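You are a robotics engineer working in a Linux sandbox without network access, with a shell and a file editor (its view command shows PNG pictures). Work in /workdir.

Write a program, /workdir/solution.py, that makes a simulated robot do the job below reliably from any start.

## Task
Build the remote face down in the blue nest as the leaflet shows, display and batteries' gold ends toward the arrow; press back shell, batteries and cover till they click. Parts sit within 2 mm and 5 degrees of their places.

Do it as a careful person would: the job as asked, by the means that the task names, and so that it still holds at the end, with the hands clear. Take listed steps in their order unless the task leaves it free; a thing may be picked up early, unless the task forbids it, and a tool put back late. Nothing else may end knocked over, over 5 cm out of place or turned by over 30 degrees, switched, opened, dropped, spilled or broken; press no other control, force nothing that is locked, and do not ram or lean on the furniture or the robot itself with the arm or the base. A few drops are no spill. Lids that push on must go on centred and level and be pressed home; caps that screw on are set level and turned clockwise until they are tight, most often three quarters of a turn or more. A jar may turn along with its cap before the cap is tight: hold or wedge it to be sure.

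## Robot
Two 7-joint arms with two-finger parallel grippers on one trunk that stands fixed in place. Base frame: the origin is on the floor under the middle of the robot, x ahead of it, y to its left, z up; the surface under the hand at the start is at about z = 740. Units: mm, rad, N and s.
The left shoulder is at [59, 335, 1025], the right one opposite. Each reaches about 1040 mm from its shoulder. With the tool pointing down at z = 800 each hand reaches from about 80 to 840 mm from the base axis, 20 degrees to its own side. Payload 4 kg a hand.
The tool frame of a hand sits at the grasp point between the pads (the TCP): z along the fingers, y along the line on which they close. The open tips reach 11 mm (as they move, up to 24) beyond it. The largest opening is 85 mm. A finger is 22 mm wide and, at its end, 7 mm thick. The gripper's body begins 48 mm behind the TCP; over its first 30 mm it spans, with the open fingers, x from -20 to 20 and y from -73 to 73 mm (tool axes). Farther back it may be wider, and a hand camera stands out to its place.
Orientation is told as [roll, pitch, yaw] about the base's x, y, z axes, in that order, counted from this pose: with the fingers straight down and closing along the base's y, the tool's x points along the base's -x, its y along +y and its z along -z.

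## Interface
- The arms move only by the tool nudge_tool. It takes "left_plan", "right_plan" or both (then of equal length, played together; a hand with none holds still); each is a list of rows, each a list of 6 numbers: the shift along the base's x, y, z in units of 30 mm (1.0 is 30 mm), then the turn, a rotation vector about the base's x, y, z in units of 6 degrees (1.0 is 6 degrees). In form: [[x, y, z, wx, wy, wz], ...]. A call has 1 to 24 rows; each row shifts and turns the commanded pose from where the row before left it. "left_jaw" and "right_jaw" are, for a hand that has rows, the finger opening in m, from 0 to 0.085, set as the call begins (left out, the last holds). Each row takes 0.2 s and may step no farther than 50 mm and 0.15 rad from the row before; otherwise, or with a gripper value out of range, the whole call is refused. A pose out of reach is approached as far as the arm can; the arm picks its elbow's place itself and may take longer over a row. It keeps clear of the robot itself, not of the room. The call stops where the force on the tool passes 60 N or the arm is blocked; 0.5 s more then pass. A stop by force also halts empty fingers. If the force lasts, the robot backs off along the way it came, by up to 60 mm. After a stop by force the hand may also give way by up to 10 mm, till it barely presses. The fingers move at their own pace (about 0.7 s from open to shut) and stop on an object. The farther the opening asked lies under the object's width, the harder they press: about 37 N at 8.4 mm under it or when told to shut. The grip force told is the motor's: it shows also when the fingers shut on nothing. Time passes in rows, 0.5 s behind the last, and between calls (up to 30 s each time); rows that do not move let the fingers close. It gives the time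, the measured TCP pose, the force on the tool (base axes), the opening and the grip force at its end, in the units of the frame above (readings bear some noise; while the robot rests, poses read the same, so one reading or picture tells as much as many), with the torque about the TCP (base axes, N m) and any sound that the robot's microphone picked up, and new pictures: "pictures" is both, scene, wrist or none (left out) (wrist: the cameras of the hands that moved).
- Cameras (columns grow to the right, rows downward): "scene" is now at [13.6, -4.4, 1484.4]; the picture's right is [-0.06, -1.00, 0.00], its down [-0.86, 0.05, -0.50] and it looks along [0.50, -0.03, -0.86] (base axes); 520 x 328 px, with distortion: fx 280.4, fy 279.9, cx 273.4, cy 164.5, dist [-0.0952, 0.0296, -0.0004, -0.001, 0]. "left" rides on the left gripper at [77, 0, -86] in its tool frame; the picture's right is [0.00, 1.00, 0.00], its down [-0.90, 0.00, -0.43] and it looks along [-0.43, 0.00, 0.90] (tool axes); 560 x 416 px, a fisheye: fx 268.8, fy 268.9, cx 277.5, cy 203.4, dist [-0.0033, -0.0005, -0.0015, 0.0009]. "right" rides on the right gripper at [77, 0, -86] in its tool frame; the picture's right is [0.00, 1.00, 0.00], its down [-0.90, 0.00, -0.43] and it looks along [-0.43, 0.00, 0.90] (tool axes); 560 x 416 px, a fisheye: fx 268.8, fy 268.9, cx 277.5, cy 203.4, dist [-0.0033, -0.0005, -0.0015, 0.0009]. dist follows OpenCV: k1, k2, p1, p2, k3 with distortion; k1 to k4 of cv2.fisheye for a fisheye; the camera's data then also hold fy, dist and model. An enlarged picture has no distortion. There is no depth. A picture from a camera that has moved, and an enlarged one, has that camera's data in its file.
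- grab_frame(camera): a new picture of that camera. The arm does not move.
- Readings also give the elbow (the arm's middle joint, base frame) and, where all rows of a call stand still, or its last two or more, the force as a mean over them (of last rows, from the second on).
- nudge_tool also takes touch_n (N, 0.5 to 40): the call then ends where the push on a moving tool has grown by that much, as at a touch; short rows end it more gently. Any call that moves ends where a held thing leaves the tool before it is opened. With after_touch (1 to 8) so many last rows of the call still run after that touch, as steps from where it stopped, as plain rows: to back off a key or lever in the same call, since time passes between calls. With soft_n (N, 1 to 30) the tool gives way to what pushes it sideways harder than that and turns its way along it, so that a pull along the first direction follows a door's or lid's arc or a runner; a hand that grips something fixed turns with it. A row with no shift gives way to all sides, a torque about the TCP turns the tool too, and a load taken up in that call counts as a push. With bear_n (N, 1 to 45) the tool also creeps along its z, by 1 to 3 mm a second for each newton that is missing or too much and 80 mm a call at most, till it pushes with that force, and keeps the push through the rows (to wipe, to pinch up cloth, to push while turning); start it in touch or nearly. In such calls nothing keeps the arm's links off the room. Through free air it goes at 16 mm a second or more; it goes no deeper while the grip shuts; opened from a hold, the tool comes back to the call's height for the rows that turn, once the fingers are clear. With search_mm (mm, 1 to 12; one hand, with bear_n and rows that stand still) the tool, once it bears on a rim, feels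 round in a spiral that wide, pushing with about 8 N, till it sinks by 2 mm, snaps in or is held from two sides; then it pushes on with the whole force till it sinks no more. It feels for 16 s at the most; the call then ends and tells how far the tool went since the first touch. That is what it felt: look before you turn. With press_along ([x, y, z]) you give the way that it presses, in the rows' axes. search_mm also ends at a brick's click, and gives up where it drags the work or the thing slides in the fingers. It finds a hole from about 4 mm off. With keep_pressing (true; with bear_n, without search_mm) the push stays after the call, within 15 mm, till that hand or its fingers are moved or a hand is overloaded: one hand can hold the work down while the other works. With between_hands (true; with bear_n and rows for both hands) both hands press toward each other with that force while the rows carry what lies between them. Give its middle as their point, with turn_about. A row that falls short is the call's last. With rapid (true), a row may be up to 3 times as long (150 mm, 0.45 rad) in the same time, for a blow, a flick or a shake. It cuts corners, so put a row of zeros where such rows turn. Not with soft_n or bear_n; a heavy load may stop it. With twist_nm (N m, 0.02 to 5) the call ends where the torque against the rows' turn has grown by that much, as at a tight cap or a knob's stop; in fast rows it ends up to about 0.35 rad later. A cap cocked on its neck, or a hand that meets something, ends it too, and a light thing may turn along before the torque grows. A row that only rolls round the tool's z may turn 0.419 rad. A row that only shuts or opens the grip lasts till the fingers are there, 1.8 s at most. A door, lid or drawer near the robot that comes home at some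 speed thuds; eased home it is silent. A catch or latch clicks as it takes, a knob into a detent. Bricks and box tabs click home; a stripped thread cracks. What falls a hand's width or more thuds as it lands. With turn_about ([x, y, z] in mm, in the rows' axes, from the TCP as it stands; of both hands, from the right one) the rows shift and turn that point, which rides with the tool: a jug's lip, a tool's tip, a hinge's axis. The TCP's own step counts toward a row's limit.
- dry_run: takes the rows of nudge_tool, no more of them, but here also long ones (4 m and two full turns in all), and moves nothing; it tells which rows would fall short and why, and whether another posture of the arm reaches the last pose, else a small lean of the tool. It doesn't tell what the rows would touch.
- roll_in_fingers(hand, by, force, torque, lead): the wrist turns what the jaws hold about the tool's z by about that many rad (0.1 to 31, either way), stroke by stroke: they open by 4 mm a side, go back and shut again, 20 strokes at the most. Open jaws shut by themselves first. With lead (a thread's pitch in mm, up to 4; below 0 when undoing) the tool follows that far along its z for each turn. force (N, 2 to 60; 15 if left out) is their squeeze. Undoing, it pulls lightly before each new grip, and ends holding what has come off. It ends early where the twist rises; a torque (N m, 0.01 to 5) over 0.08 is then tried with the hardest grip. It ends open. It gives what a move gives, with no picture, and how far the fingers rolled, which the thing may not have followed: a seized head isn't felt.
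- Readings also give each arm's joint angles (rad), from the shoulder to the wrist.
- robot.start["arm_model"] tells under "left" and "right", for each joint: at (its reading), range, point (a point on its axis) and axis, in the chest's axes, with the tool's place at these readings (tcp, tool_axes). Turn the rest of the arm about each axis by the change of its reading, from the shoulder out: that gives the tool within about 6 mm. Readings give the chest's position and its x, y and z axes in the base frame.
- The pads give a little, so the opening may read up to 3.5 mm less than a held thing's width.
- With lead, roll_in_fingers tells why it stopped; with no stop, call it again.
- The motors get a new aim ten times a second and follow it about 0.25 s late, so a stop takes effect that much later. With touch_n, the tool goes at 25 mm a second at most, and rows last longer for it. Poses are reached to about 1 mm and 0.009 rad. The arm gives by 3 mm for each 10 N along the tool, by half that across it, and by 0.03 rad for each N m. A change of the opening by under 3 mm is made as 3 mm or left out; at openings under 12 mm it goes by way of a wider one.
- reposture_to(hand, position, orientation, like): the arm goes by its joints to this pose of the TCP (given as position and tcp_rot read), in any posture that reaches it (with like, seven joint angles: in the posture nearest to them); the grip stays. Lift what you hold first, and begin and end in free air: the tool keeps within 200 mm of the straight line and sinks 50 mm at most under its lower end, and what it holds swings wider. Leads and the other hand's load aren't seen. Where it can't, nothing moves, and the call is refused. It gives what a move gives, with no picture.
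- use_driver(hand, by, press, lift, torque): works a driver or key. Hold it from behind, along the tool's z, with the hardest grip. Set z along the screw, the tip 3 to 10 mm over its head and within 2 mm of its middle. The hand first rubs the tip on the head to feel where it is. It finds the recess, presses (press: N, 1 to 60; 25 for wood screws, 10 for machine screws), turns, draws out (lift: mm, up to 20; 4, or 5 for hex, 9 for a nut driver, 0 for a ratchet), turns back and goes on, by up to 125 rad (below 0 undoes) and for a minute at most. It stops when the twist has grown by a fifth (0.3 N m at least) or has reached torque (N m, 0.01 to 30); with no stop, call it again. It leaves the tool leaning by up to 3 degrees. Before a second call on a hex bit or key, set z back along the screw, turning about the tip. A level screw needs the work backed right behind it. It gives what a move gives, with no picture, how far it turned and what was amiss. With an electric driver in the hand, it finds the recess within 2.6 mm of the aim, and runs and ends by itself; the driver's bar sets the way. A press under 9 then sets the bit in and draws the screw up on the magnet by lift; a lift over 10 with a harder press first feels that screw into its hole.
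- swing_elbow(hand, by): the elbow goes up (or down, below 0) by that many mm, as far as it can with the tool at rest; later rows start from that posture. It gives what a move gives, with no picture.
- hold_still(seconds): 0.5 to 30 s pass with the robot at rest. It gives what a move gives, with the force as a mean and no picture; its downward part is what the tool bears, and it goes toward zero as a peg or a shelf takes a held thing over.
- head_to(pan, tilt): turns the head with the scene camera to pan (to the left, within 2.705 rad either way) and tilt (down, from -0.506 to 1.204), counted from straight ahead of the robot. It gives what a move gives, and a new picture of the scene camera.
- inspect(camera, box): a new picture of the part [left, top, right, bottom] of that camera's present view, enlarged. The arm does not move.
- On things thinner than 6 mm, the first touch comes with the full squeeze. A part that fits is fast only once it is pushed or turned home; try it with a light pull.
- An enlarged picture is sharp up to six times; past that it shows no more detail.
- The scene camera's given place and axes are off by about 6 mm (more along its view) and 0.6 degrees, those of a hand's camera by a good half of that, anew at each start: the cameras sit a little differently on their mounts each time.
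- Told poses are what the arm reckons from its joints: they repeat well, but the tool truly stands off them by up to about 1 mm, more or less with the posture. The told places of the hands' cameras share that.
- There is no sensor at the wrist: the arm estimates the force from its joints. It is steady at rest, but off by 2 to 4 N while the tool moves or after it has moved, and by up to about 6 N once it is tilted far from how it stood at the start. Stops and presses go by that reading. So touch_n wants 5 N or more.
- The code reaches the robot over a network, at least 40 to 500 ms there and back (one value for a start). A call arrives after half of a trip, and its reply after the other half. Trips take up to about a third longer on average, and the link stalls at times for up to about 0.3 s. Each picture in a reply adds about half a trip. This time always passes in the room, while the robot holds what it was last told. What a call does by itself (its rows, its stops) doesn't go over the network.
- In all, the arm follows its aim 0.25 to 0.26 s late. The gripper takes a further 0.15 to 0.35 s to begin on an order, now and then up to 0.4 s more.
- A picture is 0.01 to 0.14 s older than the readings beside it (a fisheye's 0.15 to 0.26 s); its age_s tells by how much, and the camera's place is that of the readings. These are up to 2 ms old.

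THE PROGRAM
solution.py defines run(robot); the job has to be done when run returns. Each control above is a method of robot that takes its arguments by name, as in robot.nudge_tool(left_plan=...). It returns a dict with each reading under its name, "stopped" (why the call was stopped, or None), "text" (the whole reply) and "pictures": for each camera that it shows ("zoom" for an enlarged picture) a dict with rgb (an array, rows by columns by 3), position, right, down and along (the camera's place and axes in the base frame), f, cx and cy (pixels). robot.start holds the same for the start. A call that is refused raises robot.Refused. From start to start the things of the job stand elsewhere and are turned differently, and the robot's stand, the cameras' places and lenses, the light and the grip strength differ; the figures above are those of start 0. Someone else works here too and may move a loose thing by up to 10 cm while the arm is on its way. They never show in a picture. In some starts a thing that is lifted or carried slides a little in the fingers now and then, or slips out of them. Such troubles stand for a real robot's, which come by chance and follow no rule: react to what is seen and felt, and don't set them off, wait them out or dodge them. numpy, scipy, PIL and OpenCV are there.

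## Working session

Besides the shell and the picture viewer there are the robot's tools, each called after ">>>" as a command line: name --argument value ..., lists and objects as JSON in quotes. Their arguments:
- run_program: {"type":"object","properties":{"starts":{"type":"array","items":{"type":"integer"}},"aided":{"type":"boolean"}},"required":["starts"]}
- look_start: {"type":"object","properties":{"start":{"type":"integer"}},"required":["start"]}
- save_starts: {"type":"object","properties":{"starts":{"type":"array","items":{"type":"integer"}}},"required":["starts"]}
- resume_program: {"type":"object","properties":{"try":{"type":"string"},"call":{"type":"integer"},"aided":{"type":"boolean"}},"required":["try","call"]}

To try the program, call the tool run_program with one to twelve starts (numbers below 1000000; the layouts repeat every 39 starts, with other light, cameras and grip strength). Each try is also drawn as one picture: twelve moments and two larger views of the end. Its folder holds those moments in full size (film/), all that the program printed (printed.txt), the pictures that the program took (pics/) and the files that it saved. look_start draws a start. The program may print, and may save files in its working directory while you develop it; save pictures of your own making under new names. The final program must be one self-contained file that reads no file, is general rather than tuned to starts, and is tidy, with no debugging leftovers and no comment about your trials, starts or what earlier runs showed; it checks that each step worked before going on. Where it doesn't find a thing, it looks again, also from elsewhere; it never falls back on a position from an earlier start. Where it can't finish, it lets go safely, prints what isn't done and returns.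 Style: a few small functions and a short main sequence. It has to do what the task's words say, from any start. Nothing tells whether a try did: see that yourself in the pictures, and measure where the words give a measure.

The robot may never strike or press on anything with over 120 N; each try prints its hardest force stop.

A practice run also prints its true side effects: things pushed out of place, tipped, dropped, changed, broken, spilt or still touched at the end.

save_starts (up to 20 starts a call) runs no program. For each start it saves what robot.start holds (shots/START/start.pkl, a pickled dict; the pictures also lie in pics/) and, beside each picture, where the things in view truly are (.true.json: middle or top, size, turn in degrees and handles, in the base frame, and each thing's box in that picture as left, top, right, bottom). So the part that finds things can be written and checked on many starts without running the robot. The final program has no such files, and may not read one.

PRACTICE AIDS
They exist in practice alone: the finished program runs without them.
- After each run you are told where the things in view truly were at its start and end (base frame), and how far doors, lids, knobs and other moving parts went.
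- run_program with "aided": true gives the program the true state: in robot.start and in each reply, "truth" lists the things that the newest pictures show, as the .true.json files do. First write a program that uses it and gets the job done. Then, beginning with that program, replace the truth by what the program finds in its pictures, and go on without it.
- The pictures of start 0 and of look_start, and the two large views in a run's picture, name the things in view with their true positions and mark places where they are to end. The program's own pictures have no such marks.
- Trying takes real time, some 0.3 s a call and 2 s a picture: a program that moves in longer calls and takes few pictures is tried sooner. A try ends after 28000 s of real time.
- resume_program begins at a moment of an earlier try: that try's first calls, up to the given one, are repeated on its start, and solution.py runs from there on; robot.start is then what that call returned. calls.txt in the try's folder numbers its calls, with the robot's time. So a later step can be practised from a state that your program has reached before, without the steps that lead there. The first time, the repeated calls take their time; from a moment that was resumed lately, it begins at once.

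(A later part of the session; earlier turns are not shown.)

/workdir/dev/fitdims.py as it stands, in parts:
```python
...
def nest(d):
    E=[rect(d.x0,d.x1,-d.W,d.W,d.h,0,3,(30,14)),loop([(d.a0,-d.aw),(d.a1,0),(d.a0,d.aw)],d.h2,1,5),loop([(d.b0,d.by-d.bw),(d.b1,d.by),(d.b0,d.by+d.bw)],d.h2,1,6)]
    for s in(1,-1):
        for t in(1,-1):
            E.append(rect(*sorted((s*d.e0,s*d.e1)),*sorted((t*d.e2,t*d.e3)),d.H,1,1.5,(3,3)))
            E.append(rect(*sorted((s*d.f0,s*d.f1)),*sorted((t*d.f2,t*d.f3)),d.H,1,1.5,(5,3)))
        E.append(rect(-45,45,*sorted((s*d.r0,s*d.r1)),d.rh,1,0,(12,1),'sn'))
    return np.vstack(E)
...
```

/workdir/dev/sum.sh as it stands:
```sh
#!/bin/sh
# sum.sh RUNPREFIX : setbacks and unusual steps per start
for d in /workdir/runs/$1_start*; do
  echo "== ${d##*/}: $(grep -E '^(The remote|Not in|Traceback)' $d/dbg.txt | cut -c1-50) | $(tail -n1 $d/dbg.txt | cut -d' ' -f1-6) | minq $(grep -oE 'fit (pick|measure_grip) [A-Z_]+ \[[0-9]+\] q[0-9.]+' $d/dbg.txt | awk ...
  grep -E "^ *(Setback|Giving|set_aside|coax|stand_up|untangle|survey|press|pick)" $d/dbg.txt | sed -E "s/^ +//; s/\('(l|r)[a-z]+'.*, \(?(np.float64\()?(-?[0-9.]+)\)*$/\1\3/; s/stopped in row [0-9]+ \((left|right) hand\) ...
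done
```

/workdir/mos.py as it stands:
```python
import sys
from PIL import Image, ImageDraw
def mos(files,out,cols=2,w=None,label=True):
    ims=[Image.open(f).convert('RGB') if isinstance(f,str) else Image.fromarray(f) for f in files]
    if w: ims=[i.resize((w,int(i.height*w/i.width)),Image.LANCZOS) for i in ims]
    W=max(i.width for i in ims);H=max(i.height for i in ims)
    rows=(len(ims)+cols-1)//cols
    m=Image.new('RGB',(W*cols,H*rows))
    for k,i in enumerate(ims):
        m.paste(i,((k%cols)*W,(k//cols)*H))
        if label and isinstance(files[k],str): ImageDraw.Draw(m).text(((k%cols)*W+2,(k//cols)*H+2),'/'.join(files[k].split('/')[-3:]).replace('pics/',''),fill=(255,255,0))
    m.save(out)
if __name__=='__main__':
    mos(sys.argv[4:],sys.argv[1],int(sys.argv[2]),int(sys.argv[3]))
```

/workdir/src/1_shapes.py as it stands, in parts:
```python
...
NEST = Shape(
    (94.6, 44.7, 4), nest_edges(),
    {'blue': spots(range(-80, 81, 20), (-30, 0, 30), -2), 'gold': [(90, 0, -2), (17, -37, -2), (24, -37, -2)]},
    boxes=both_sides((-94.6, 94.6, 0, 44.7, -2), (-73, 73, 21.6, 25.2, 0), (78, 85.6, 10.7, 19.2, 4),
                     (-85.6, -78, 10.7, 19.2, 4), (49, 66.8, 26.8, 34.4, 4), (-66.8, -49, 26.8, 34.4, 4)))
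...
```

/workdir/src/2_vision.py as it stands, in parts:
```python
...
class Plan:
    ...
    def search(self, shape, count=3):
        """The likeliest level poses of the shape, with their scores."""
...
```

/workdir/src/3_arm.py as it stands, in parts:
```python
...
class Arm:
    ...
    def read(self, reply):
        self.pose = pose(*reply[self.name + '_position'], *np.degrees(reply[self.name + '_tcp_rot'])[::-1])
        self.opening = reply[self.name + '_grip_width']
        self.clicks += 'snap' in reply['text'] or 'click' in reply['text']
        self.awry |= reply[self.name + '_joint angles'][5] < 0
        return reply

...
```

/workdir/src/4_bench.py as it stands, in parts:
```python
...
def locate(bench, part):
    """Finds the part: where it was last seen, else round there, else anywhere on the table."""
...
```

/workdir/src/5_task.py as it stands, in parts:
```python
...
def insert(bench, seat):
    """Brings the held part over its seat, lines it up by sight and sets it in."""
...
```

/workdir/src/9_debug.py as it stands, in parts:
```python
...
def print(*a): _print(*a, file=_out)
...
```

```bash
cd /workdir; dev/sum.sh 068 1500; awk '/^locate infrared/{f=1} f' runs/068_start228/dbg.txt | cut -c1-175 | head -90
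```

```text
== 068_start225: The remote is built. | cpu 51 MB 429 pictures 123 | minq q0.38 measure_grip COVER
front:l-0.2 <left !the held thing left the tool> set_aside(front) front:l19.6 front:l1.8 <left !the held thing left the tool> display:l0.1 keypad:l-0.0 infrared:r0.2 circuit:l-0.3 <left !the held thing left the tool> circuit:l-0.2 back:r0.1 press(back) first:r0.2 press(first) second:r0.3 press(second) battery:r-0.1 press(battery) 

== 068_start226: The remote is built. | cpu 53 MB 425 pictures 119 | minq q0.65 measure_grip COVER
set_aside(front) front:l1.7 front:l-0.0 display:l0.1 keypad:l0.5 infrared:r0.2 circuit:l-0.2 back:r0.1 press(back) first:r0.2 press(first) second:r0.3 press(second) set_aside(battery) battery:r1.4 battery:l0.0 press(battery) 

== 068_start227: The remote is built. | cpu 62 MB 431 pictures 159 | minq q0.52 measure_grip COVER
untangle(front) set_aside(front) front:l-0.0 set_aside(keypad) keypad:l0.4 set_aside(front) front:l0.3 <left None> front:l4.4 display:l0.2 keypad:l-0.1 infrared:l0.6 circuit:l-0.1 <left !the held thing left the tool> circuit:l-0.1 back:l0.1 press(back) first:r0.6 <the shell had left its seat> <the shell had left its seat> <the shell had left its seat> <the shell had left its seat> <the shell had left its seat> press(first) second:r0.4 press(second) battery:r0.4 press(battery) 

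== 068_start228: The remote is built. | cpu 48 MB 431 pictures 125 | minq q0.49 measure_grip BATTERY
front:l0.3 display:l0.5 keypad:l0.9 keypad:l3.5 keypad:l15.4 infrared:l1.0 circuit:l-0.4 back:r1.2 press(back) first:r0.8 press(first) second:r0.8 press(second) battery:l0.1 press(battery) 

== 068_start229: The remote is built. | cpu 46 MB 429 pictures 112 | minq q0.61 measure_grip BATTERY
front:l-0.2 display:l-0.0 keypad:l-0.4 set_aside(infrared) infrared:r0.8 infrared:l0.4 circuit:l0.2 back:l0.6 press(back) first:l1.1 press(first) second:l0.5 press(second) battery:r0.3 press(battery) 

== 068_start230: The remote is built. | cpu 45 MB 427 pictures 105 | minq q0.35 measure_grip COVER
front:l-0.3 display:l-0.0 keypad:l-0.2 infrared:l0.1 circuit:l-0.0 back:l0.1 press(back) first:l0.6 press(first) second:l0.5 press(second) battery:r0.3 press(battery) 

== 068_start231: The remote is built. | cpu 47 MB 493 pictures 120 | minq q0.63 measure_grip COVER
front:l1.3 <the front shell cannot be set in as it is held> set_aside(front) front:r-0.1 display:l0.1 keypad:l-0.3 keypad:l4.8 infrared:r0.2 circuit:l-0.2 back:r-0.0 press(back) first:r0.2 press(first) second:r0.3 press(second) battery:l-0.0 press(battery) 

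locate infrared window 
      fit check WINDOW [61, 62] q0.87 [ -31.1 -179.    -7.9   28.5   -1.7   -0.9] d [-0.9 -0.1  1.4  2.8  0.  -0.8]
      => infrared window WINDOW [ -31.1 -179.    -8.    28.5   -1.7   -0.9] 
pick infrared window ('left', array([  1.4,  -0. ,  31. ,  -0. , -12. ,  -0. ]), 18, np.float64(1.0))
      fit pick WINDOW [63] q0.98 [ -30.4 -178.8   -8.    28.4   -1.7   -0.9] d [ 0.7 -0.2  0.  -0.1  0.   0. ]
      mv l t480 [ -30.  -178.3   22.5   28.5  -13.7   -0.7] miss [ 0.1 -0.2  0.1] F [0.4, 0.2, 1.5] w 24.4 0.1   
      mv l t482 [ -29.9 -178.3   22.6   28.5  -13.6   -0.7] miss  F [0.2, 0.4, 1.2] w 18.0 17.1   
insert  
      fit measure_grip WINDOW [64] q1.00 [71.2  0.5 27.6 -0.6 -0.2 -0.4] d [-1.   0.  -0.  -0.7  0.   0. ]
      fit measure_grip WINDOW [64] q1.00 [71.   0.5 27.8 -1.8  0.  -0.4] d [-1.2  0.   0.1 -2.   0.2  0. ]
      fit drift NEST [64] q0.97 [ 0.2 -0.3 -0.5  0.1  0.   0. ] d [ 0.2 -0.3 -0.5  0.1  0.   0. ]
      fit measure_grip WINDOW [65] q1.00 [73.5  0.3 12.6 -0.   0.   0. ] d [ 1.4 -0.   0.1 -0.3  0.   0. ]
      fit measure_grip WINDOW [65] q1.00 [73.6  0.3 12.5 -0.7 -0.   0. ] d [ 1.5 -0.  -0.  -1.  -0.1  0. ]
      fit drift NEST [65] q0.92 [ 0.6 -0.  -0.3  0.1  0.   0. ] d [ 0.6 -0.  -0.3  0.1  0.   0. ]
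      mv l t498 [ 74.3   0.5  32.1   1.  -12.    0.1] miss [ 0.5 -0.1  1.9] F [-0.7, -0.4, 4.2] w 18.0 17.5   
      mv l t499 [ 74.3   0.5  32.1   1.  -11.9   0.2] miss [ 0.5 -0.1  0. ] F [0.1, -0.5, 2.1] w 18.0 17.6   
      mv l t502 [ 74.3   0.5  32.1   1.  -11.9   0.2] miss  F [0.0, -0.5, 1.5] w 23.2 0.0   
locate infrared window 
      fit drift NEST [66, 67] q0.96 [ 0.1 -0.2 -0.1  0.1  0.  -0. ] d [ 0.1 -0.2 -0.1  0.1  0.  -0. ]
      fit follow_shell RIM [66, 67] q0.94 [-0.3  0.5 -0.1  0.1  0.1 -0. ] d [-0.1  0.  -0.   0.   0.   0. ]
      fit follow_shell RIM [66, 67] q0.94 [-0.2  0.5 -0.2  0.1  0.1  0.3] d [ 0.1  0.  -2.1  0.  -1.4  0.3]
      fit follow_shell RIM [66, 67] q0.94 [-0.3  0.5 -0.2  0.1  0.1  0.3] d [-0.   0.  -2.1  0.   1.6  0.3]
      fit check WINDOW [66, 67] q0.75 [71.5  0.2  1.8 -0.4 -0.6  0. ] d [-1.1 -0.5 -0.2 -0.5 -0.6  0. ]
      fit drift NEST [66, 67] q0.96 [ 0.1 -0.2 -0.1  0.1  0.  -0. ] d [ 0.1 -0.2 -0.1  0.1  0.  -0. ]
      => infrared window WINDOW [71.4  0.4  2.  -0.5 -0.7  0. ] off [-0.5 -0.3 -0.  -0.5 -0.7  0. ]
locate circuit board 
      fit check BOARD [68, 69] q0.94 [ -24.   437.8  -12.2 -144.8   -0.1    0. ] d [ 0.6  0.   0.4 -0.1  0.1 -0.2]
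      => circuit board BOARD [ -24.   437.8  -12.2 -144.8   -0.1    0. ] 
      fit drift NEST [70, 71] q0.97 [-0.1 -0.2 -0.1  0.   0.  -0.1] d [-0.1 -0.2 -0.1  0.   0.  -0.1]
      fit follow_shell RIM [70, 71] q0.96 [-0.7  0.3  0.1  0.   0.  -0.1] d [-0.2 -0.2  0.3 -0.   0.  -0. ]
      fit check DISPLAY [70, 71] q0.95 [44.6  0.6  0.8  0.   0.5 -0.2] d [ 0.1  0.1 -0.3  0.   1.  -0.5]
      fit drift NEST [70, 71] q0.97 [-0.1 -0.2 -0.1  0.   0.  -0.1] d [-0.1 -0.2 -0.1  0.   0.  -0.1]
      fit drift NEST [72, 73] q0.96 [-0.1 -0.2 -0.4  0.   0.1 -0.1] d [-0.1 -0.2 -0.4  0.   0.1 -0.1]
      fit follow_shell RIM [72, 73] q0.97 [-0.6  0.3 -0.1  0.   0.1 -0.1] d [ 0.1  0.   0.3  0.1  0.  -0. ]
      fit check KEYPAD [72, 73] q0.83 [-13.9   0.2  -1.4   0.1  -0.1  -1.4] d [-0.6 -0.2 -0.8  0.5  0.6  1.3]
      fit drift NEST [72, 73] q0.96 [-0.1 -0.2 -0.4  0.   0.1 -0.1] d [-0.1 -0.2 -0.4  0.   0.1 -0.1]
      fit drift NEST [74, 75] q0.96 [-0.1 -0.2 -0.3  0.   0.1 -0.1] d [-0.1 -0.2 -0.3  0.   0.1 -0.1]
      fit follow_shell RIM [74, 75] q0.97 [-0.6  0.2  0.   0.   0.1 -0.1] d [ 0.  -0.   0.3 -0.   0.  -0. ]
      fit check WINDOW [74, 75] q0.71 [71.8  0.2  1.9  0.8 -0.8  0.2] d [ 0.4 -0.2 -0.1  1.2 -0.2  0.2]
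      fit drift NEST [74, 75] q0.96 [-0.1 -0.2 -0.3  0.   0.1 -0.1] d [-0.1 -0.2 -0.3  0.   0.1 -0.1]
pick circuit board ('left', array([ 4.6, -0. , 29. ,  0. ,  0. , -0. ]), 8, np.float64(-0.4))
      fit pick BOARD [76] q0.93 [ -24.3  437.7  -12.2 -144.7   -0.1    0. ] d [ 0.3 -0.1  0.   0.1 -0.   0. ]
      mv l t558 [ -27.8  435.3   16.  -144.5    0.     0.1] miss [ 0.1  0.2 -0.1] F [0.2, -0.6, 1.4] w 13.6 0.0   
      mv l t560 [ -28.   435.3   16.  -144.5    0.     0.1] miss  F [0.1, -0.7, 1.6] w 8.0 29.2   
insert  
      fit measure_grip BOARD [77] q0.96 [-1.7  0.7 30.9 -0.2  0.1 -0.1] d [-0.4 -0.1 -0.1 -0.2  0.2  0. ]
      fit measure_grip BOARD [77] q0.96 [-1.7  0.7 30.8 -0.2  0.1  0.3] d [-0.4 -0.2 -0.1 -0.2  0.2  0.4]
      fit drift NEST [77] q0.90 [-0.  -0.3 -0.3  0.1 -0.  -0. ] d [-0.  -0.3 -0.3  0.1 -0.  -0. ]
      fit measure_grip BOARD [78] q0.92 [-1.5  0.4 15.5 -0.1 -0.1  0.1] d [ 0.3  0.1 -0.3  0.  -0.1  0. ]
      fit measure_grip BOARD [78] q0.89 [-1.4  0.4 15.3 -0.1 -0.1  0.1] d [ 0.3  0.1 -0.4  0.  -0.2  0. ]
      fit drift NEST [78] q0.51 [ 0.  -0.2 -0.4  0.  -0.  -0. ] d [ 0.  -0.2 -0.4  0.  -0.  -0. ]
      mv l t578 [ 3.8  0.1 32.7  0.7 -0.1 -0. ] miss [ 0.7 -0.3  2.6] F [-1.6, 1.2, 4.7] w 8.0 29.9   
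      mv l t581 [ 3.4  0.2 30.   0.7  0.   0.1] miss  F [-0.7, 0.9, 1.3] w 13.6 0.2   
locate circuit board 
      fit drift NEST [79, 80] q0.96 [-0.2 -0.2 -0.   0.1  0.1 -0. ] d [-0.2 -0.2 -0.   0.1  0.1 -0. ]
      fit follow_shell RIM [79, 80] q0.94 [-0.6  0.5 -0.1  0.1  0.1 -0. ] d [ 0.1  0.2 -0.  -0.   0.   0. ]
      fit follow_shell RIM [79, 80] q0.94 [-0.5  0.5 -0.1  0.1  0.1  0.1] d [ 0.1 -0.  -2.   0.  -1.5  0.1]
      fit follow_shell RIM [79, 80] q0.94 [-0.5  0.5 -0.1  0.1  0.1  0.1] d [-0.   0.  -2.   0.   1.5  0.1]
      fit check BOARD [79, 80] q0.94 [-1.  -0.1  4.7 -0.   0.1  0.9] d [ 0.5 -0.4 -0.3 -0.1  0.1  0.9]
      fit drift NEST [79, 80] q0.96 [-0.2 -0.2 -0.   0.1  0.1 -0. ] d [-0.2 -0.2 -0.   0.1  0.1 -0. ]
      => circuit board BOARD [-0.8  0.1  4.7 -0.1  0.   0.9] off [ 0.6 -0.5 -0.3 -0.1  0.   0.9]
locate back shell 
      fit check BACK [81, 82] q0.68 [-112.3 -341.4   -9.2  176.     0.5   -3.8] d [ 0.2  0.   0.3 -0.1 -0.1 -0.4]
      fit check BACK [81, 82] q0.68 [-112.3 -341.4   -9.2  176.     0.5   -3.8] d [-0.  -0.   0.  -0.  -0.  -0.1]
      fit check BACK [81, 82] q0.43 [-103.4 -341.3   -7.4  176.9    3.    -5.9] d [ 0.  0. -0.  0.  0.  0.]
      => back shell BACK [-112.3 -341.4   -9.2  176.     0.5   -3.8] 
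      fit drift NEST [83, 84] q0.97 [ 0.  -0.2  0.1  0.1  0.1 -0. ] d [ 0.  -0.2  0.1  0.1  0.1 -0. ]
      fit follow_shell RIM [83, 84] q0.94 [-0.3  0.4  0.1  0.1  0.1  0. ] d [ 0.  -0.1  0.  -0.   0.   0. ]
      fit follow_shell RIM [83, 84] q0.94 [-0.3  0.4  0.1  0.1  0.2  0.4] d [ 0.1 -0.  -2.   0.  -1.4  0.4]
      fit follow_shell RIM [83, 84] q0.94 [-0.3  0.4  0.1  0.1  0.2  0.4] d [-0.  -0.  -2.   0.   1.6  0.4]
      fit check WINDOW [83, 84] q0.84 [71.7  0.3  1.9  1.5 -1.5  0.7] d [-0.2 -0.1 -0.3  0.8 -0.6  0.4]
      fit drift NEST [83, 84] q0.97 [ 0.  -0.2  0.1  0.1  0.1 -0. ] d [ 0.  -0.2  0.1  0.1  0.1 -0. ]
      fit drift NEST [85, 86] q0.97 [-0.2 -0.1 -0.3  0.   0.1 -0. ] d [-0.2 -0.1 -0.3  0.   0.1 -0. ]
      fit follow_shell RIM [85, 86] q0.97 [-0.7  0.3  0.   0.   0.1 -0.1] d [-0.1 -0.2  0.3  0.   0.  -0. ]
      fit check BOARD [85, 86] q1.00 [-1.2 -0.2  4.4 -0.   0.2  0. ] d [-0.4 -0.3 -0.6  0.1  0.2 -0.9]
      fit drift NEST [85, 86] q0.97 [-0.2 -0.1 -0.3  0.   0.1 -0. ] d [-0.2 -0.1 -0.3  0.   0.1 -0. ]
pick back shell ('right', array([-27.9,  -0.6,  24.3,  -0.4, -12. ,   2. ]), 50.6, np.float64(1.2))
      fit pick BACK [87] q0.90 [-112.3 -341.4   -9.2  176.     0.5   -3.9] d [ 0.  -0.1  0.   0.  -0.1 -0. ]
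      mv r t650 [ -84.9 -344.    14.1  176.3  -11.5   -1.8] miss [-0.1  0.3 -0.5] F [1.5, -0.8, 1.4] w 57.2 0.0   
      mv r t652 [ -84.8 -344.1   14.5  176.3  -11.4   -1.7] miss  F [1.6, -0.9, 1.4] w 50.8 17.9   
insert  
      fit measure_grip BACK [88] q0.71 [-1.7 -1.1 32.  -0.1  0.9 -0. ] d [-0.8 -1.  -0.5  0.1  0.8  0. ]
      fit measure_grip BACK [88] q0.72 [-1.7 -1.1 31.4 -0.1  1.3 -0.3] d [-0.7 -1.  -1.   0.1  1.1 -0.3]
      fit drift NEST [88] q0.67 [-1.2 -0.1 -0.4 -0.   0.  -0. ] d [-1.2 -0.1 -0.4 -0.   0.  -0. ]
      fit measure_grip BACK [89] q0.72 [-1.3  0.3 17.4 -0.1  0.2 -0.1] d [ 0.2  0.2 -0.1 -0.  -0.  -0.1]
      fit measure_grip BACK [89] q0.70 [-1.2  0.3 17.3 -0.1  0.3 -0.3] d [ 0.3  0.2 -0.3 -0.   0.  -0.3]
      fit drift NEST [89] q0.71 [-1.  -0.1 -0.5 -0.   0.  -0. ] d [-1.  -0.1 -0.5 -0.   0.  -0. ]
      mv r t670 [-27.7   0.1  30.7  -0.3 -12.8   2.2] miss [1.4 0.5 3.9] F [1.9, 0.1, 1.3] w 50.8 16.9 stopped in row 6 (right hand): the force on the tool changed by as much 
      mv r t673 [-28.9  -0.   30.3  -0.2 -12.8   2.3] miss  F [1.1, -0.8, 0.3] w 55.6 0.0   
locate back shell 
```

```bash
cd /workdir && awk '/^locate back shell/{n++} n>=2' runs/068_start228/dbg.txt | cut -c1-185 | head -60; cat show.py; python show.py 068_start228 3 600 83 88 89 90 91 94
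```

```text
locate back shell 
      fit check BACK [90, 91] q0.86 [-0.  -0.1  5.7 -0.2  0.4 -0.4] d [ 1.5 -0.4 -0.4 -0.2  0.3 -0.4]
      fit drift NEST [90, 91] q0.82 [-0.1 -0.  -0.2  0.   0.  -0.1] d [-0.1 -0.  -0.2  0.   0.  -0.1]
      => back shell BACK [ 0.1 -0.1  5.9 -0.3  0.4 -0.3] off [ 0.6 -0.5  1.3 -0.3  0.4 -0.3]
press back shell 
      mv l t700 [   2.8   -0.1   47.  -179.9   12.3    0. ] miss [ 1.2 -0.1 36.9] F [-1.6, -0.8, 4.9] w 0.0 19.8 stopped in row 19 (left hand): the force on the tool changed by as much 
locate back shell 
      fit check BACK [92, 93] q0.84 [ 0.1 -0.1  4.5 -0.1  0.4  0.2] d [-0.  -0.  -0.1  0.2  0.   0.5]
      fit drift NEST [92, 93] q0.85 [ 0.1 -0.3 -0.   0.1  0.  -0. ] d [ 0.1 -0.3 -0.   0.1  0.  -0. ]
      => back shell BACK [-0.1  0.2  4.5 -0.2  0.4  0.2] off [ 0.4 -0.2 -0.1 -0.2  0.4  0.2]
locate first battery 
      fit check BATTERY [94, 95] q0.92 [ -46.9 -290.8    5.6    0.     0.2   -0.1] d [ 0.2  0.2 -0.  -0.1 -0.  -0.1]
      => first battery BATTERY [ -46.9 -290.8    5.6    0.     0.2   -0.1] 
pick first battery ('right', array([-17.1,  -0. ,  22.6,  -0. , -12. ,  -0. ]), 10.5, np.float64(0.8))
      fit pick BATTERY [96] q0.94 [ -47.4 -290.9    5.6    0.1    0.2   -0.1] d [-0.5 -0.1 -0.   0.1 -0.  -0. ]
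      mv r t736 [ -64.1 -290.6   27.2    0.2  -11.8   -0.2] miss [ 0.3  0.3 -0.4] F [1.9, 0.1, 1.1] w 16.8 0.1   
      mv r t738 [ -64.1 -290.6   27.6    0.2  -11.8   -0.2] miss  F [1.9, 0.4, 1.2] w 10.0 17.7   
insert  
      fit measure_grip BATTERY [97] q0.81 [-47.5  12.8  45.2   0.9  -0.1   0.2] d [-1.4  0.5 -0.   1.  -0.1 -0. ]
      fit measure_grip BATTERY [97] q0.68 [-47.3  12.1  45.2   3.5  -0.3   0.2] d [-1.1 -0.2  0.   3.6 -0.3 -0. ]
      fit drift NEST [97] q0.54 [ 0.  -0.1 -0.  -0.  -0.   0. ] d [ 0.  -0.1 -0.  -0.  -0.   0. ]
      fit measure_grip BATTERY [98] q0.64 [-45.2  11.9  29.9  -0.3  -0.1   0.2] d [ 0.3 -0.4  0.1 -0.2 -0.1 -0. ]
      fit measure_grip BATTERY [98] q0.49 [-45.5  12.8  30.   -0.3  -0.6   0.2] d [-0.1  0.5  0.2 -0.3 -0.5 -0. ]
      fit drift NEST [98] q0.49 [ 0.3 -0.2 -0.3 -0.   0.   0. ] d [ 0.3 -0.2 -0.3 -0.   0.   0. ]
      mv r t750 [-62.7  13.   41.3  -0.9 -11.9  -0.1] miss [-1.4  0.8  3.6] F [-2.6, 0.8, 4.2] w 10.0 17.0   
      mv r t753 [-62.7  12.5  41.8  -0.9 -11.8  -0.2] miss  F [0.1, 1.6, 3.7] w 15.2 0.1   
      mv r t754 [-62.   12.3  52.1  -0.9 -11.8  -0.2] miss [ 0.7 -0.2 -4.7] F [1.7, 1.3, -1.6] w 15.2 0.1   
locate first battery 
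      fit drift NEST [99, 100] q0.82 [-0.2 -0.3 -0.3  0.   0.1 -0.1] d [-0.2 -0.3 -0.3  0.   0.1 -0.1]
      fit follow_shell BACK [99, 100] q0.81 [ 0.  -0.1  4.3 -0.3  0.1 -0.1] d [ 0.2 -0.   0.  -0.2  0.  -0. ]
      fit follow_shell BACK [99, 100] q0.82 [ 0.  -0.1  4.4 -0.3  0.6 -0.1] d [ 0.1  0.  -1.9  0.  -1.   0. ]
      fit follow_shell BACK [99, 100] q0.82 [ 0.  -0.1  4.4 -0.3  0.6 -0.1] d [-0.   0.  -1.9  0.   2.  -0. ]
      fit check BATTERY [99, 100] q0.66 [-46.3  11.7  19.3   0.7  -1.7  -0.3] d [-0.5 -0.4  0.6  0.9 -1.7 -0.3]
      fit check BATTERY [99, 100] q0.68 [-46.2  11.7  19.4   0.7  -1.9  -0.1] d [ 0.5 -0.4  0.8  1.2 -0.3 -0.2]
      fit check BATTERY [99, 100] q0.46 [-50.6  17.   11.7  -2.2   6.   -0.4] d [ 1.4 -0.3  4.  -3.4  2.5 -0.1]
      fit check BATTERY [99, 100] q0.46 [  0.7 -40.3  -5.5   0.1  -0.5   0.2] d [-0.6 -1.4 -1.4 -4.3  1.1  0.1]
      fit drift NEST [99, 100] q0.82 [-0.2 -0.3 -0.3  0.   0.1 -0.1] d [-0.2 -0.3 -0.3  0.   0.1 -0.1]
      => first battery BATTERY [-46.1  11.9  19.7   0.6  -2.    0. ] off [-0.3 -0.5  5.7  0.9 -2.   0. ]
press first battery 
      mv l t782 [-45.8  11.5  42.7 179.8   0.3   0.1] miss [ 0.4 -0.4 31.5] F [-1.4, 0.2, 5.0] w 0.0 20.2 stopped in row 21 (left hand): the force on the tool changed by as much as was 
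locate first battery 
      fit drift NEST [101, 102] q0.79 [ 0.1 -0.4 -0.3  0.  -0.   0. ] d [ 0.1 -0.4 -0.3  0.  -0.   0. ]
      fit follow_shell BACK [101, 102] q0.88 [ 0.2 -0.1  4.5 -0.2 -0.   0. ] d [-0.1  0.1  0.2  0.1  0.   0. ]
      fit follow_shell BACK [101, 102] q0.88 [ 0.2 -0.   4.6 -0.2  0.2  0.4] d [ 0.1  0.1 -1.9 -0.1 -1.3  0.4]
      fit follow_shell BACK [101, 102] q0.88 [ 0.2 -0.   4.6 -0.2  0.2  0.4] d [-0.   0.1 -1.9 -0.   1.7  0.4]
      fit check BATTERY [101, 102] q0.71 [-46.1  11.6  13.4  -0.9   0.5   0.5] d [-0.1 -0.3 -1.3 -1.5  2.5  0.5]
      fit drift NEST [101, 102] q0.79 [ 0.1 -0.4 -0.3  0.  -0.   0. ] d [ 0.1 -0.4 -0.3  0.  -0.   0. ]
      => first battery BATTERY [-46.2  12.   13.7  -0.9   0.5   0.5] off [-0.3 -0.4 -0.3 -0.7  0.5  0.5]
locate second battery 
      fit check BATTERY [103, 104] q0.95 [ -47.1 -215.9    5.2    0.1   -0.1   -0.2] d [ 0.5  0.1 -0.3  0.6  0.1 -0.2]
      => second battery BATTERY [ -47.1 -215.9    5.2    0.1   -0.1   -0.2] 
pick second battery ('right', array([-17.1,   0. ,  22.6,  -0. , -12. ,   0. ]), 10.5, np.float64(0.8))
      fit pick BATTERY [105] q0.95 [ -46.8 -216.     5.2    0.1   -0.1   -0.2] d [ 0.2 -0.1  0.   0.  -0.   0. ]
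      mv r t820 [ -63.8 -215.3   27.     0.3  -12.2   -0.4] miss [ 0.2  0.6 -0.1] F [2.6, 1.7, -0.6] w 16.8 0.1   
      mv r t823 [ -63.9 -215.3   26.9    0.3  -12.2   -0.4] miss  F [2.5, 1.6, -0.6] w 10.0 22.9   
insert  
      fit measure_grip BATTERY [106] q0.83 [-45.8 -11.7  44.9  -0.2  -0.2   0.1] d [-0.3  0.   0.1  0.2 -0.1 -0. ]
      fit measure_grip BATTERY [106] q0.65 [-45.6 -11.7  44.8   5.7  -0.1   0.1] d [-0.1 -0.  -0.1  6.1  0.  -0. ]
      fit drift NEST [106] q0.54 [ 0.1 -0.2  0.1  0.   0.  -0. ] d [ 0.1 -0.2  0.1  0.   0.  -0. ]
      fit measure_grip BATTERY [107] q0.88 [-46.  -11.9  29.8  -0.4  -0.3   0.1] d [-0.5  0.   0.  -0.2 -0.1  0. ]
import pickle,sys
import numpy as np, cv2
from mos import mos
run=sys.argv[1]; L=pickle.load(open(f'runs/{run}/log.pkl','rb'))
cols=int(sys.argv[2]); w=int(sys.argv[3])
sel=sys.argv[4:]
exec(open('/workdir/dev/off.py').read())
def g(i,z):
    z=dict(z); z['rgb']=rgb(z)
    if z.get('fits'):
        a=FakeArm(); a.camera_error=z['cal']; a.opening=z['jaw']; a.pose=z['H']
        last={n:(globals()[n],T) for who,n,T,q,g0 in sorted(z['fits'],key=lambda f:f[3]) if n}
        im=draw(View(z,a),list(last.values()))
        cv2.putText(im,f"{i} {z.get('tag','')}",(4,20),0,0.7,(255,255,0),2); return im
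    im=np.clip(z['rgb']*(235/np.percentile(z['rgb'],99.5)),0,255).astype(np.uint8).copy()
    cv2.putText(im,f"{i} {z.get('tag','')}",(4,20),0,0.7,(255,255,0),2); return im
idx=[]
for s in sel:
    if ':' in s: a,b=s.split(':'); idx+=list(range(len(L)))[int(a or 0):int(b) if b else None]
    elif s.lstrip('-').isdigit(): idx.append(int(s))
    else: idx+=[i for i,z in enumerate(L) if s in z.get('tag','')]
mos([g(i,L[i]) for i in idx or range(len(L))],'/tmp/m.png',cols,w)
```

View /tmp/m.png

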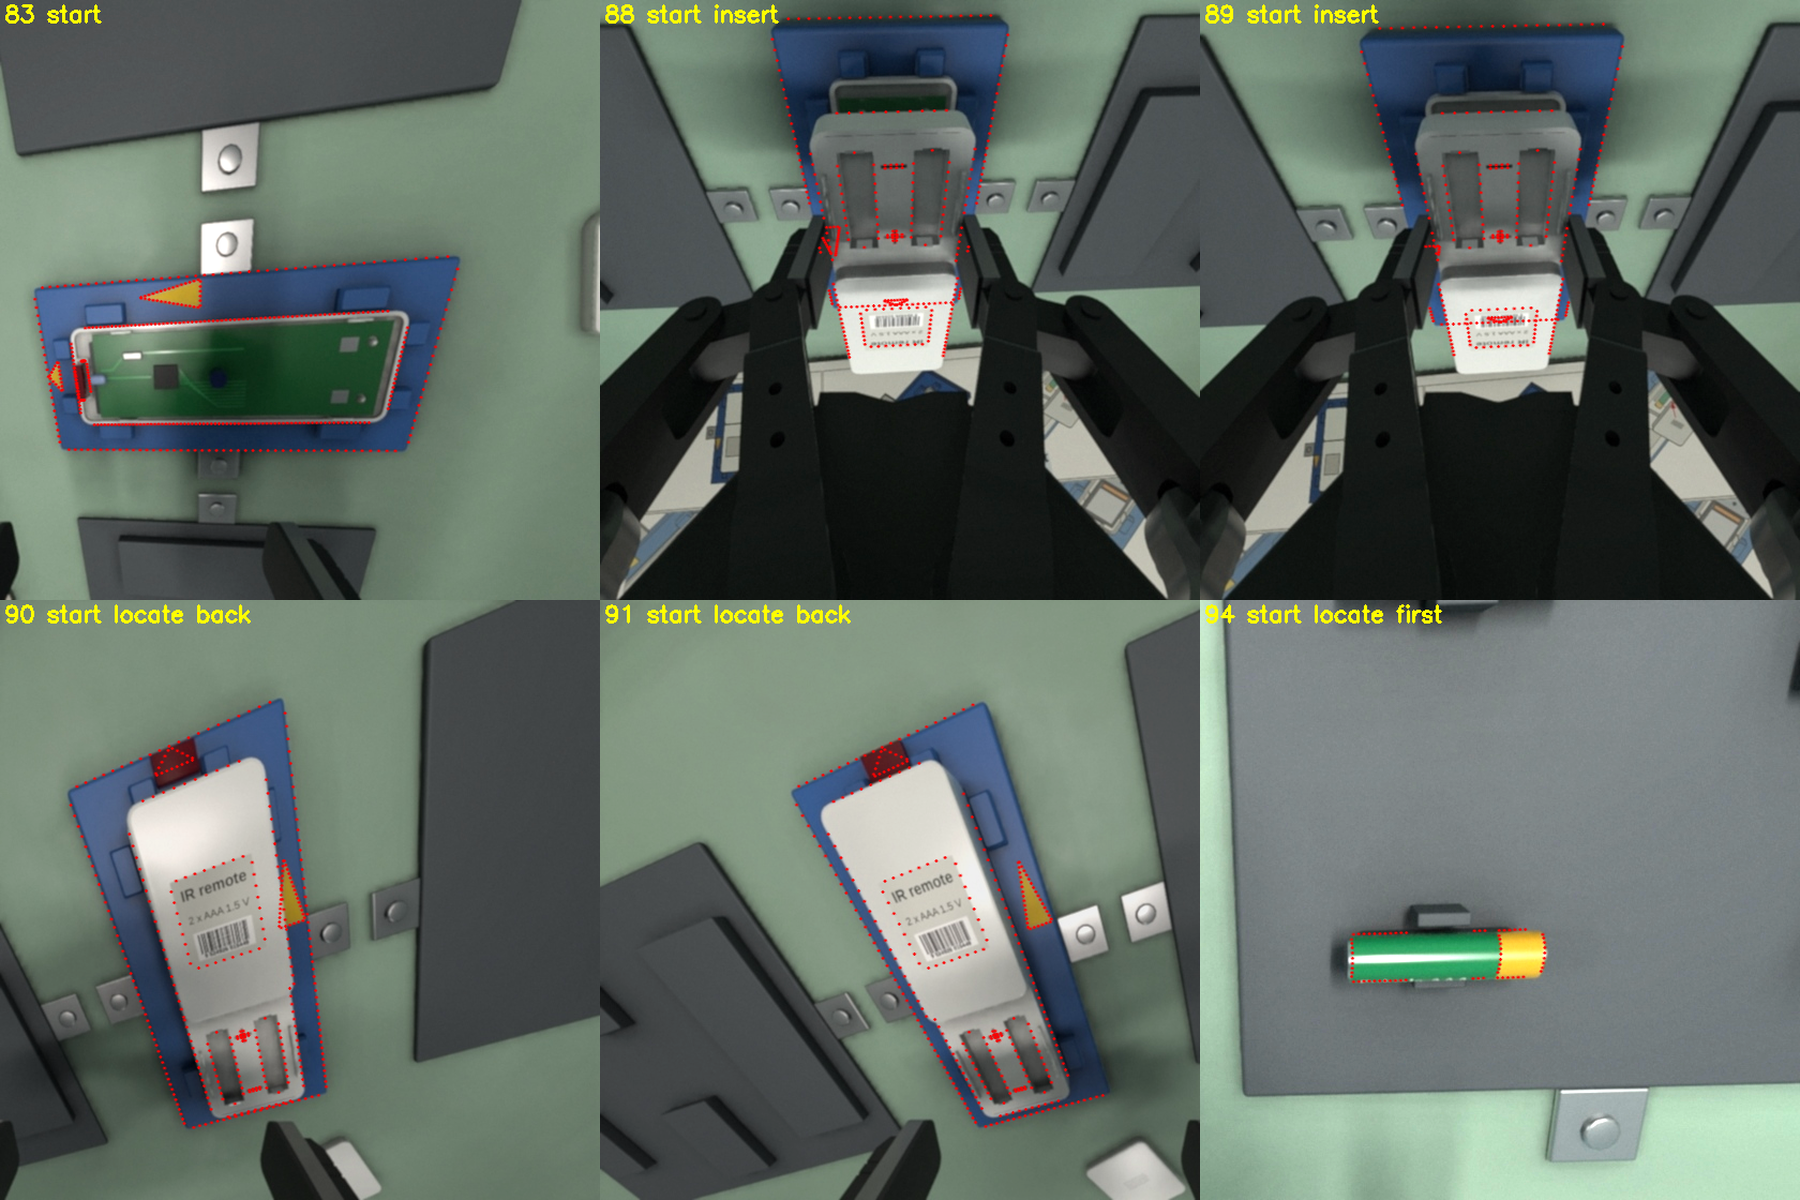

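```bash
cd /workdir && cat > dev/t_lower.py <<'EOF'
import glob,re,sys
import numpy as np
name=sys.argv[1]
for f in sorted(glob.glob('/workdir/runs/05[789]*/dbg.txt')+glob.glob('/workdir/runs/06[04589]*/dbg.txt')+glob.glob('/workdir/runs/0[7-9]*/dbg.txt')):
    t=open(f).read(); nest=re.search(r'^nest \[(.*?)\]',t,re.M)
    if not nest: continue
    nx,ny=[round(float(v)) for v in nest[1].split()[:2]]
    for m in re.finditer(r'^pick '+name+r"[^\n]*\('(\w)\w+', array\(\[(.*?)\]\)[^\n]*\n((?:      [^\n]*\n)*)insert[^\n]*\n((?:      [^\n]*\n)*)locate[^\n]*\n((?:      [^\n]*\n)*)",t,re.M):
        g=[float(v) for v in m[2].split(',')]
        mv=re.findall(r'mv . t\d+ \[(.*?)\] miss (?:\[(.*?)\])? F \[(.*?)\]',m[4])
        dr=re.findall(r'fit drift NEST \[\d+\] q(\S+) \[(.*?)\]',m[4])
        off=re.search(r'off \[(.*?)\]',m[5])
        if len(mv)<2: continue
        a=np.array(mv[0][0].split(),float); b=np.array(mv[1][0].split(),float)
        print(f.split('/')[-2][:13].ljust(13),nx,str(ny).rjust(4),m[1],'grip x%4.0f yaw%4.0f lean%4.0f'%(g[0],g[3],g[4]),'miss',np.array(mv[0][1].split(),float),'F',mv[0][2],'relax',(b-a)[:3].round(1),'drift',dr[-1][1].split()[:2] if dr else '','off',off and off[1].split()[:3])
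EOF
python dev/t_lower.py back
```

```text
057_start101  625  -40 r grip x  -6 yaw  -0 lean   0 miss [0.2 0.  2. ] F -1.8, -0.6, 3.8 relax [-0.3 -0.2 -1.9] drift ['0.2', '0.1'] off ['0.3', '-0.5', '1.']
057_start110  675  110 l grip x   6 yaw   0 lean   0 miss [0.6 0.2 2.3] F -1.1, 1.2, 2.9 relax [-0.1 -0.1 -2.6] drift ['0.1', '-0.2'] off ['0.3', '0.2', '1.']
057_start92   725  110 l grip x  -6 yaw 180 lean   0 miss [ 0.2 -0.2  2. ] F -3.5, -1.1, 6.2 relax [ 0.   0.  -1.7] drift ['-0.2', '-0.3'] off ['0.3', '-0.2', '1.']
057_start94   625  110 l grip x   6 yaw   0 lean   0 miss [ 0.6 -0.6  2.1] F -0.3, 0.5, 3.2 relax [-0.3  0.2 -2.5] drift ['-0.', '0.2'] off ['0.1', '-0.5', '1.']
058_start117  675   59 r grip x  -4 yaw   0 lean -12 miss [0.5 0.3 2.5] F 0.4, 2.0, 3.8 relax [-0.1 -0.1 -1.9] drift ['0.1', '-0.2'] off ['-0.1', '0.1', '1.1']
058_start124  625   60 r grip x  -6 yaw  -0 lean   0 miss [0.9 0.2 1.9] F -1.1, -1.9, 3.4 relax [-0.2  0.  -2. ] drift ['0.1', '0.1'] off ['0.5', '0.7', '1.2']
058_start125  624   60 r grip x  -6 yaw   0 lean   0 miss [0.4 0.5 2. ] F -0.4, -0.4, 4.5 relax [-0.3 -0.5 -2. ] drift ['-0.5', '0.5'] off ['0.3', '0.2', '0.8']
058_start74   625  160 l grip x   6 yaw   0 lean   0 miss [-0.8  0.1  2.5] F 0.7, 0.3, 1.6 relax [ 0.5 -0.1 -0.2] drift ['-0.', '0.1'] off ['-0.6', '-0.', '1.1']
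058_start77   624   60 l grip x -30 yaw  -0 lean   0 miss [ 0.7 -0.2  2.2] F -0.6, 0.8, 4.6 relax [-0.9  0.  -1.8] drift ['0.1', '0.7'] off ['0.2', '0.', '1.1']
058_start89   625   59 r grip x  -6 yaw   0 lean   0 miss [0.3 0.3 1.8] F -1.4, -1.2, 4.0 relax [-0.1 -0.1 -1.8] drift ['0.', '0.1'] off ['0.1', '0.3', '1.2']
059_start108  624   61 r grip x  -6 yaw   0 lean   0 miss [0.4 0.2 2. ] F 2.6, 1.5, 3.7 relax [ 0.   0.  -1.8] drift ['-0.6', '0.3'] off ['0.5', '-0.1', '0.9']
059_start52   675   60 l grip x  -6 yaw 180 lean   0 miss [0.6 0.3 2.2] F 1.2, -1.6, 4.1 relax [-0.8 -0.2 -1.8] drift ['-0.3', '0.3'] off ['0.1', '0.2', '1.4']
059_start54   675   10 l grip x  -6 yaw   0 lean   0 miss [ 0.6 -0.1  2.4] F 1.3, 2.2, 3.7 relax [-0.7 -0.2 -1.9] drift ['0.1', '-0.6'] off ['0.3', '0.', '1.1']
059_start56   625  -40 r grip x   6 yaw  -0 lean   0 miss [0.3 0.7 2.2] F 2.3, -2.7, 3.3 relax [-0.4 -0.3 -1.9] drift ['0.', '-0.3'] off ['0.2', '0.5', '1.']
059_start57   675  110 r grip x  -4 yaw   0 lean -12 miss [0.5 0.1 2.5] F -2.5, -1.3, 4.9 relax [ 0.  -0.2  0.1] drift ['0.', '0.2'] off ['0.5', '0.2', '1.']
059_start58   675   10 l grip x  -6 yaw   0 lean   0 miss [ 0.3 -0.6  2. ] F 0.0, -2.1, 2.8 relax [-0.4  0.4 -2.3] drift ['0.2', '0.2'] off ['-0.2', '-0.2', '1.']
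059_start59   725   60 l grip x  -6 yaw   0 lean   0 miss [0.5 0.1 1.8] F -0.6, 2.1, 3.7 relax [-0.9  0.  -1.8] drift ['-0.', '-0.2'] off ['0.3', '0.8', '1.']
060_start131  724  110 l grip x  -6 yaw 180 lean   0 miss [0.  0.4 2.3] F -0.9, -0.3, 4.4 relax [-0.2 -0.1 -2.4] drift ['0.5', '0.2'] off ['0.3', '0.3', '1.2']
060_start133  625  111 l grip x  -6 yaw  -0 lean   0 miss [ 0.2 -0.1  2.4] F -0.9, -2.5, -0.1 relax [0. 0. 0.] drift ['-0.5', '0.8'] off ['0.2', '-0.3', '1.']
060_start140  625  -41 r grip x  30 yaw   0 lean   0 miss [0.3 0.  2. ] F -0.5, -1.4, 2.8 relax [-0.6 -0.4 -2. ] drift ['0.7', '0.2'] off ['0.6', '0.3', '1.']
060_start149  675  110 l grip x   6 yaw  -0 lean   0 miss [ 0.1 -0.   2.2] F -0.6, -0.5, 3.9 relax [-0.1  0.1 -2.2] drift ['-0.2', '0.1'] off ['0.4', '-0.', '1.']
060_start163  625   61 r grip x  -6 yaw  -0 lean   0 miss [0.1 0.3 1.9] F -1.3, -2.7, 3.0 relax [ 0.1  0.1 -1.8] drift ['-0.3', '0.3'] off ['-0.1', '0.6', '1.1']
064_start167  625   61 r grip x  -6 yaw  -0 lean   0 miss [0.3 0.3 2.3] F -1.8, 0.1, 6.4 relax [-0.1 -0.2 -1.7] drift ['-0.1', '0.5'] off ['0.5', '0.3', '1.1']
064_start170  725  111 l grip x  -6 yaw 180 lean   0 miss [ 0.6 -0.1  1.9] F 0.3, 2.3, 1.9 relax [-0.2 -0.1 -2.3] drift ['-0.5', '-0.3'] off ['0.4', '-0.3', '1.2']
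064_start172  625  110 l grip x  -6 yaw  -0 lean   0 miss [ 0.4 -0.4  2.3] F -0.9, -1.6, 3.9 relax [-0.2  0.1 -2.3] drift ['0.2', '-0.'] off ['0.7', '-0.3', '1.2']
064_start188  675  110 l grip x   6 yaw   0 lean   0 miss [ 0.9 -0.1  2.6] F 0.0, -0.1, 3.7 relax [-0.9  0.4 -2.7] drift ['-0.', '-0.'] off ['0.3', '0.1', '1.']
064_start195  676   60 r grip x  -4 yaw  -0 lean -12 miss [0.3 0.  2.4] F 0.1, -0.9, 1.4 relax [-0.7 -0.1 -2.7] drift ['0.1', '-0.2'] off ['1.', '0.3', '1.2']
064_start203  625   60 r grip x  -6 yaw   0 lean   0 miss [0.6 0.  2.4] F -0.1, -0.9, 3.5 relax [-0.8 -0.2 -2. ] drift ['-0.2', '-0.2'] off ['-0.1', '0.', '1.3']
065_start218  625  -39 r grip x  -6 yaw  -0 lean   0 miss [0.7 0.2 2.2] F -0.1, -2.7, 2.9 relax [ 0.  -0.1 -1.9] drift ['-0.4', '0.1'] off ['0.3', '0.1', '1.']
065_start219  675  110 l grip x  -6 yaw   0 lean   0 miss [ 1.8 -0.7  2.8] F 1.1, 0.0, 4.3 relax [-1.4  0.3 -0.1] drift ['-0.', '0.2'] off ['0.2', '0.', '1.']
065_start220  675   10 r grip x  -6 yaw  -0 lean   0 miss [0.4 0.4 2.1] F -1.6, -0.3, 3.9 relax [-0.1 -0.1 -1.9] drift ['0.', '-0.2'] off ['0.7', '-0.', '1.']
065_start222  626  162 l grip x   6 yaw   0 lean   0 miss [0.6 0.5 2.4] F -0.3, 0.6, 4.2 relax [-0.1 -0.3 -3.1] drift ['-0.', '0.7'] off ['0.1', '0.', '1.']
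065_start223  625   10 r grip x  -6 yaw   0 lean   0 miss [0.4 0.4 2.2] F 0.8, 0.4, 3.6 relax [-0.3 -0.5 -2.3] drift ['-0.', '0.8'] off ['0.3', '-0.', '1.1']
065_start224  675  110 l grip x  -6 yaw  -0 lean   0 miss [ 0.7 -0.5  2. ] F -0.5, 0.7, 1.2 relax [-0.4  0.2 -1.7] drift ['0.', '0.'] off ['0.4', '0.1', '1.']
068_start225  625   60 r grip x  -6 yaw   0 lean   0 miss [0.1 0.1 2.2] F -0.1, -0.7, 3.5 relax [ 0.   0.  -1.9] drift ['-0.5', '0.3'] off ['-0.', '0.', '0.9']
068_start226  624   10 r grip x   6 yaw  -0 lean   0 miss [0.4 0.6 2.6] F -1.7, -2.7, 3.0 relax [-0.1 -0.2 -2.4] drift ['-0.', '1.4'] off ['0.1', '0.2', '0.8']
068_start227  675  110 l grip x   6 yaw  -0 lean   0 miss [-0.  -0.5  2.5] F -1.0, 0.4, 0.6 relax [ 0.   0.3 -2.5] drift ['-0.1', '0.4'] off ['-0.4', '-0.5', '1.3']
068_start228  725  110 r grip x -28 yaw  -0 lean -12 miss [1.4 0.5 3.9] F 1.9, 0.1, 1.3 relax [-1.2 -0.1 -0.4] drift ['-1.', '-0.1'] off ['0.6', '-0.5', '1.3']
068_start229  675  160 l grip x  -6 yaw   0 lean   0 miss [ 0.4 -0.1  2.4] F -1.6, -0.2, 1.9 relax [-0.1  0.   0. ] drift ['-0.2', '0.2'] off ['0.', '0.1', '1.1']
068_start230  625  160 l grip x   6 yaw  -0 lean   0 miss [ 0.3 -0.1  2.1] F 0.1, -0.2, 3.5 relax [-0.4 -0.2 -1.6] drift ['-0.', '0.1'] off ['0.1', '-0.3', '1.1']
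068_start231  625   60 r grip x  -6 yaw   0 lean   0 miss [-0.2  0.   2.2] F 0.8, -0.1, 2.7 relax [-0.1  0.  -2.1] drift ['0.', '-0.2'] off ['-0.', '0.2', '1.2']
```

```bash
cd /workdir && python show.py 068_start228 2 900 83 84 89 90; ls start0/pics runs/068_start228 runs/068_start228/film | head -50
```

```text
runs/068_start228:
calls.txt
dbg.txt
film
film.png
log.pkl
moves.pkl
pics
printed.txt
solution.py
state.pkl

runs/068_start228/film:
00_0s.png
01_34s.png
02_78s.png
03_105s.png
04_171s.png
05_213s.png
06_308s.png
07_393s.png
08_546s.png
09_679s.png
10_884s.png
11_976s.png

start0/pics:
000_left.json
000_left.png
000_right.json
000_right.png
000_scene.json
000_scene.png
```

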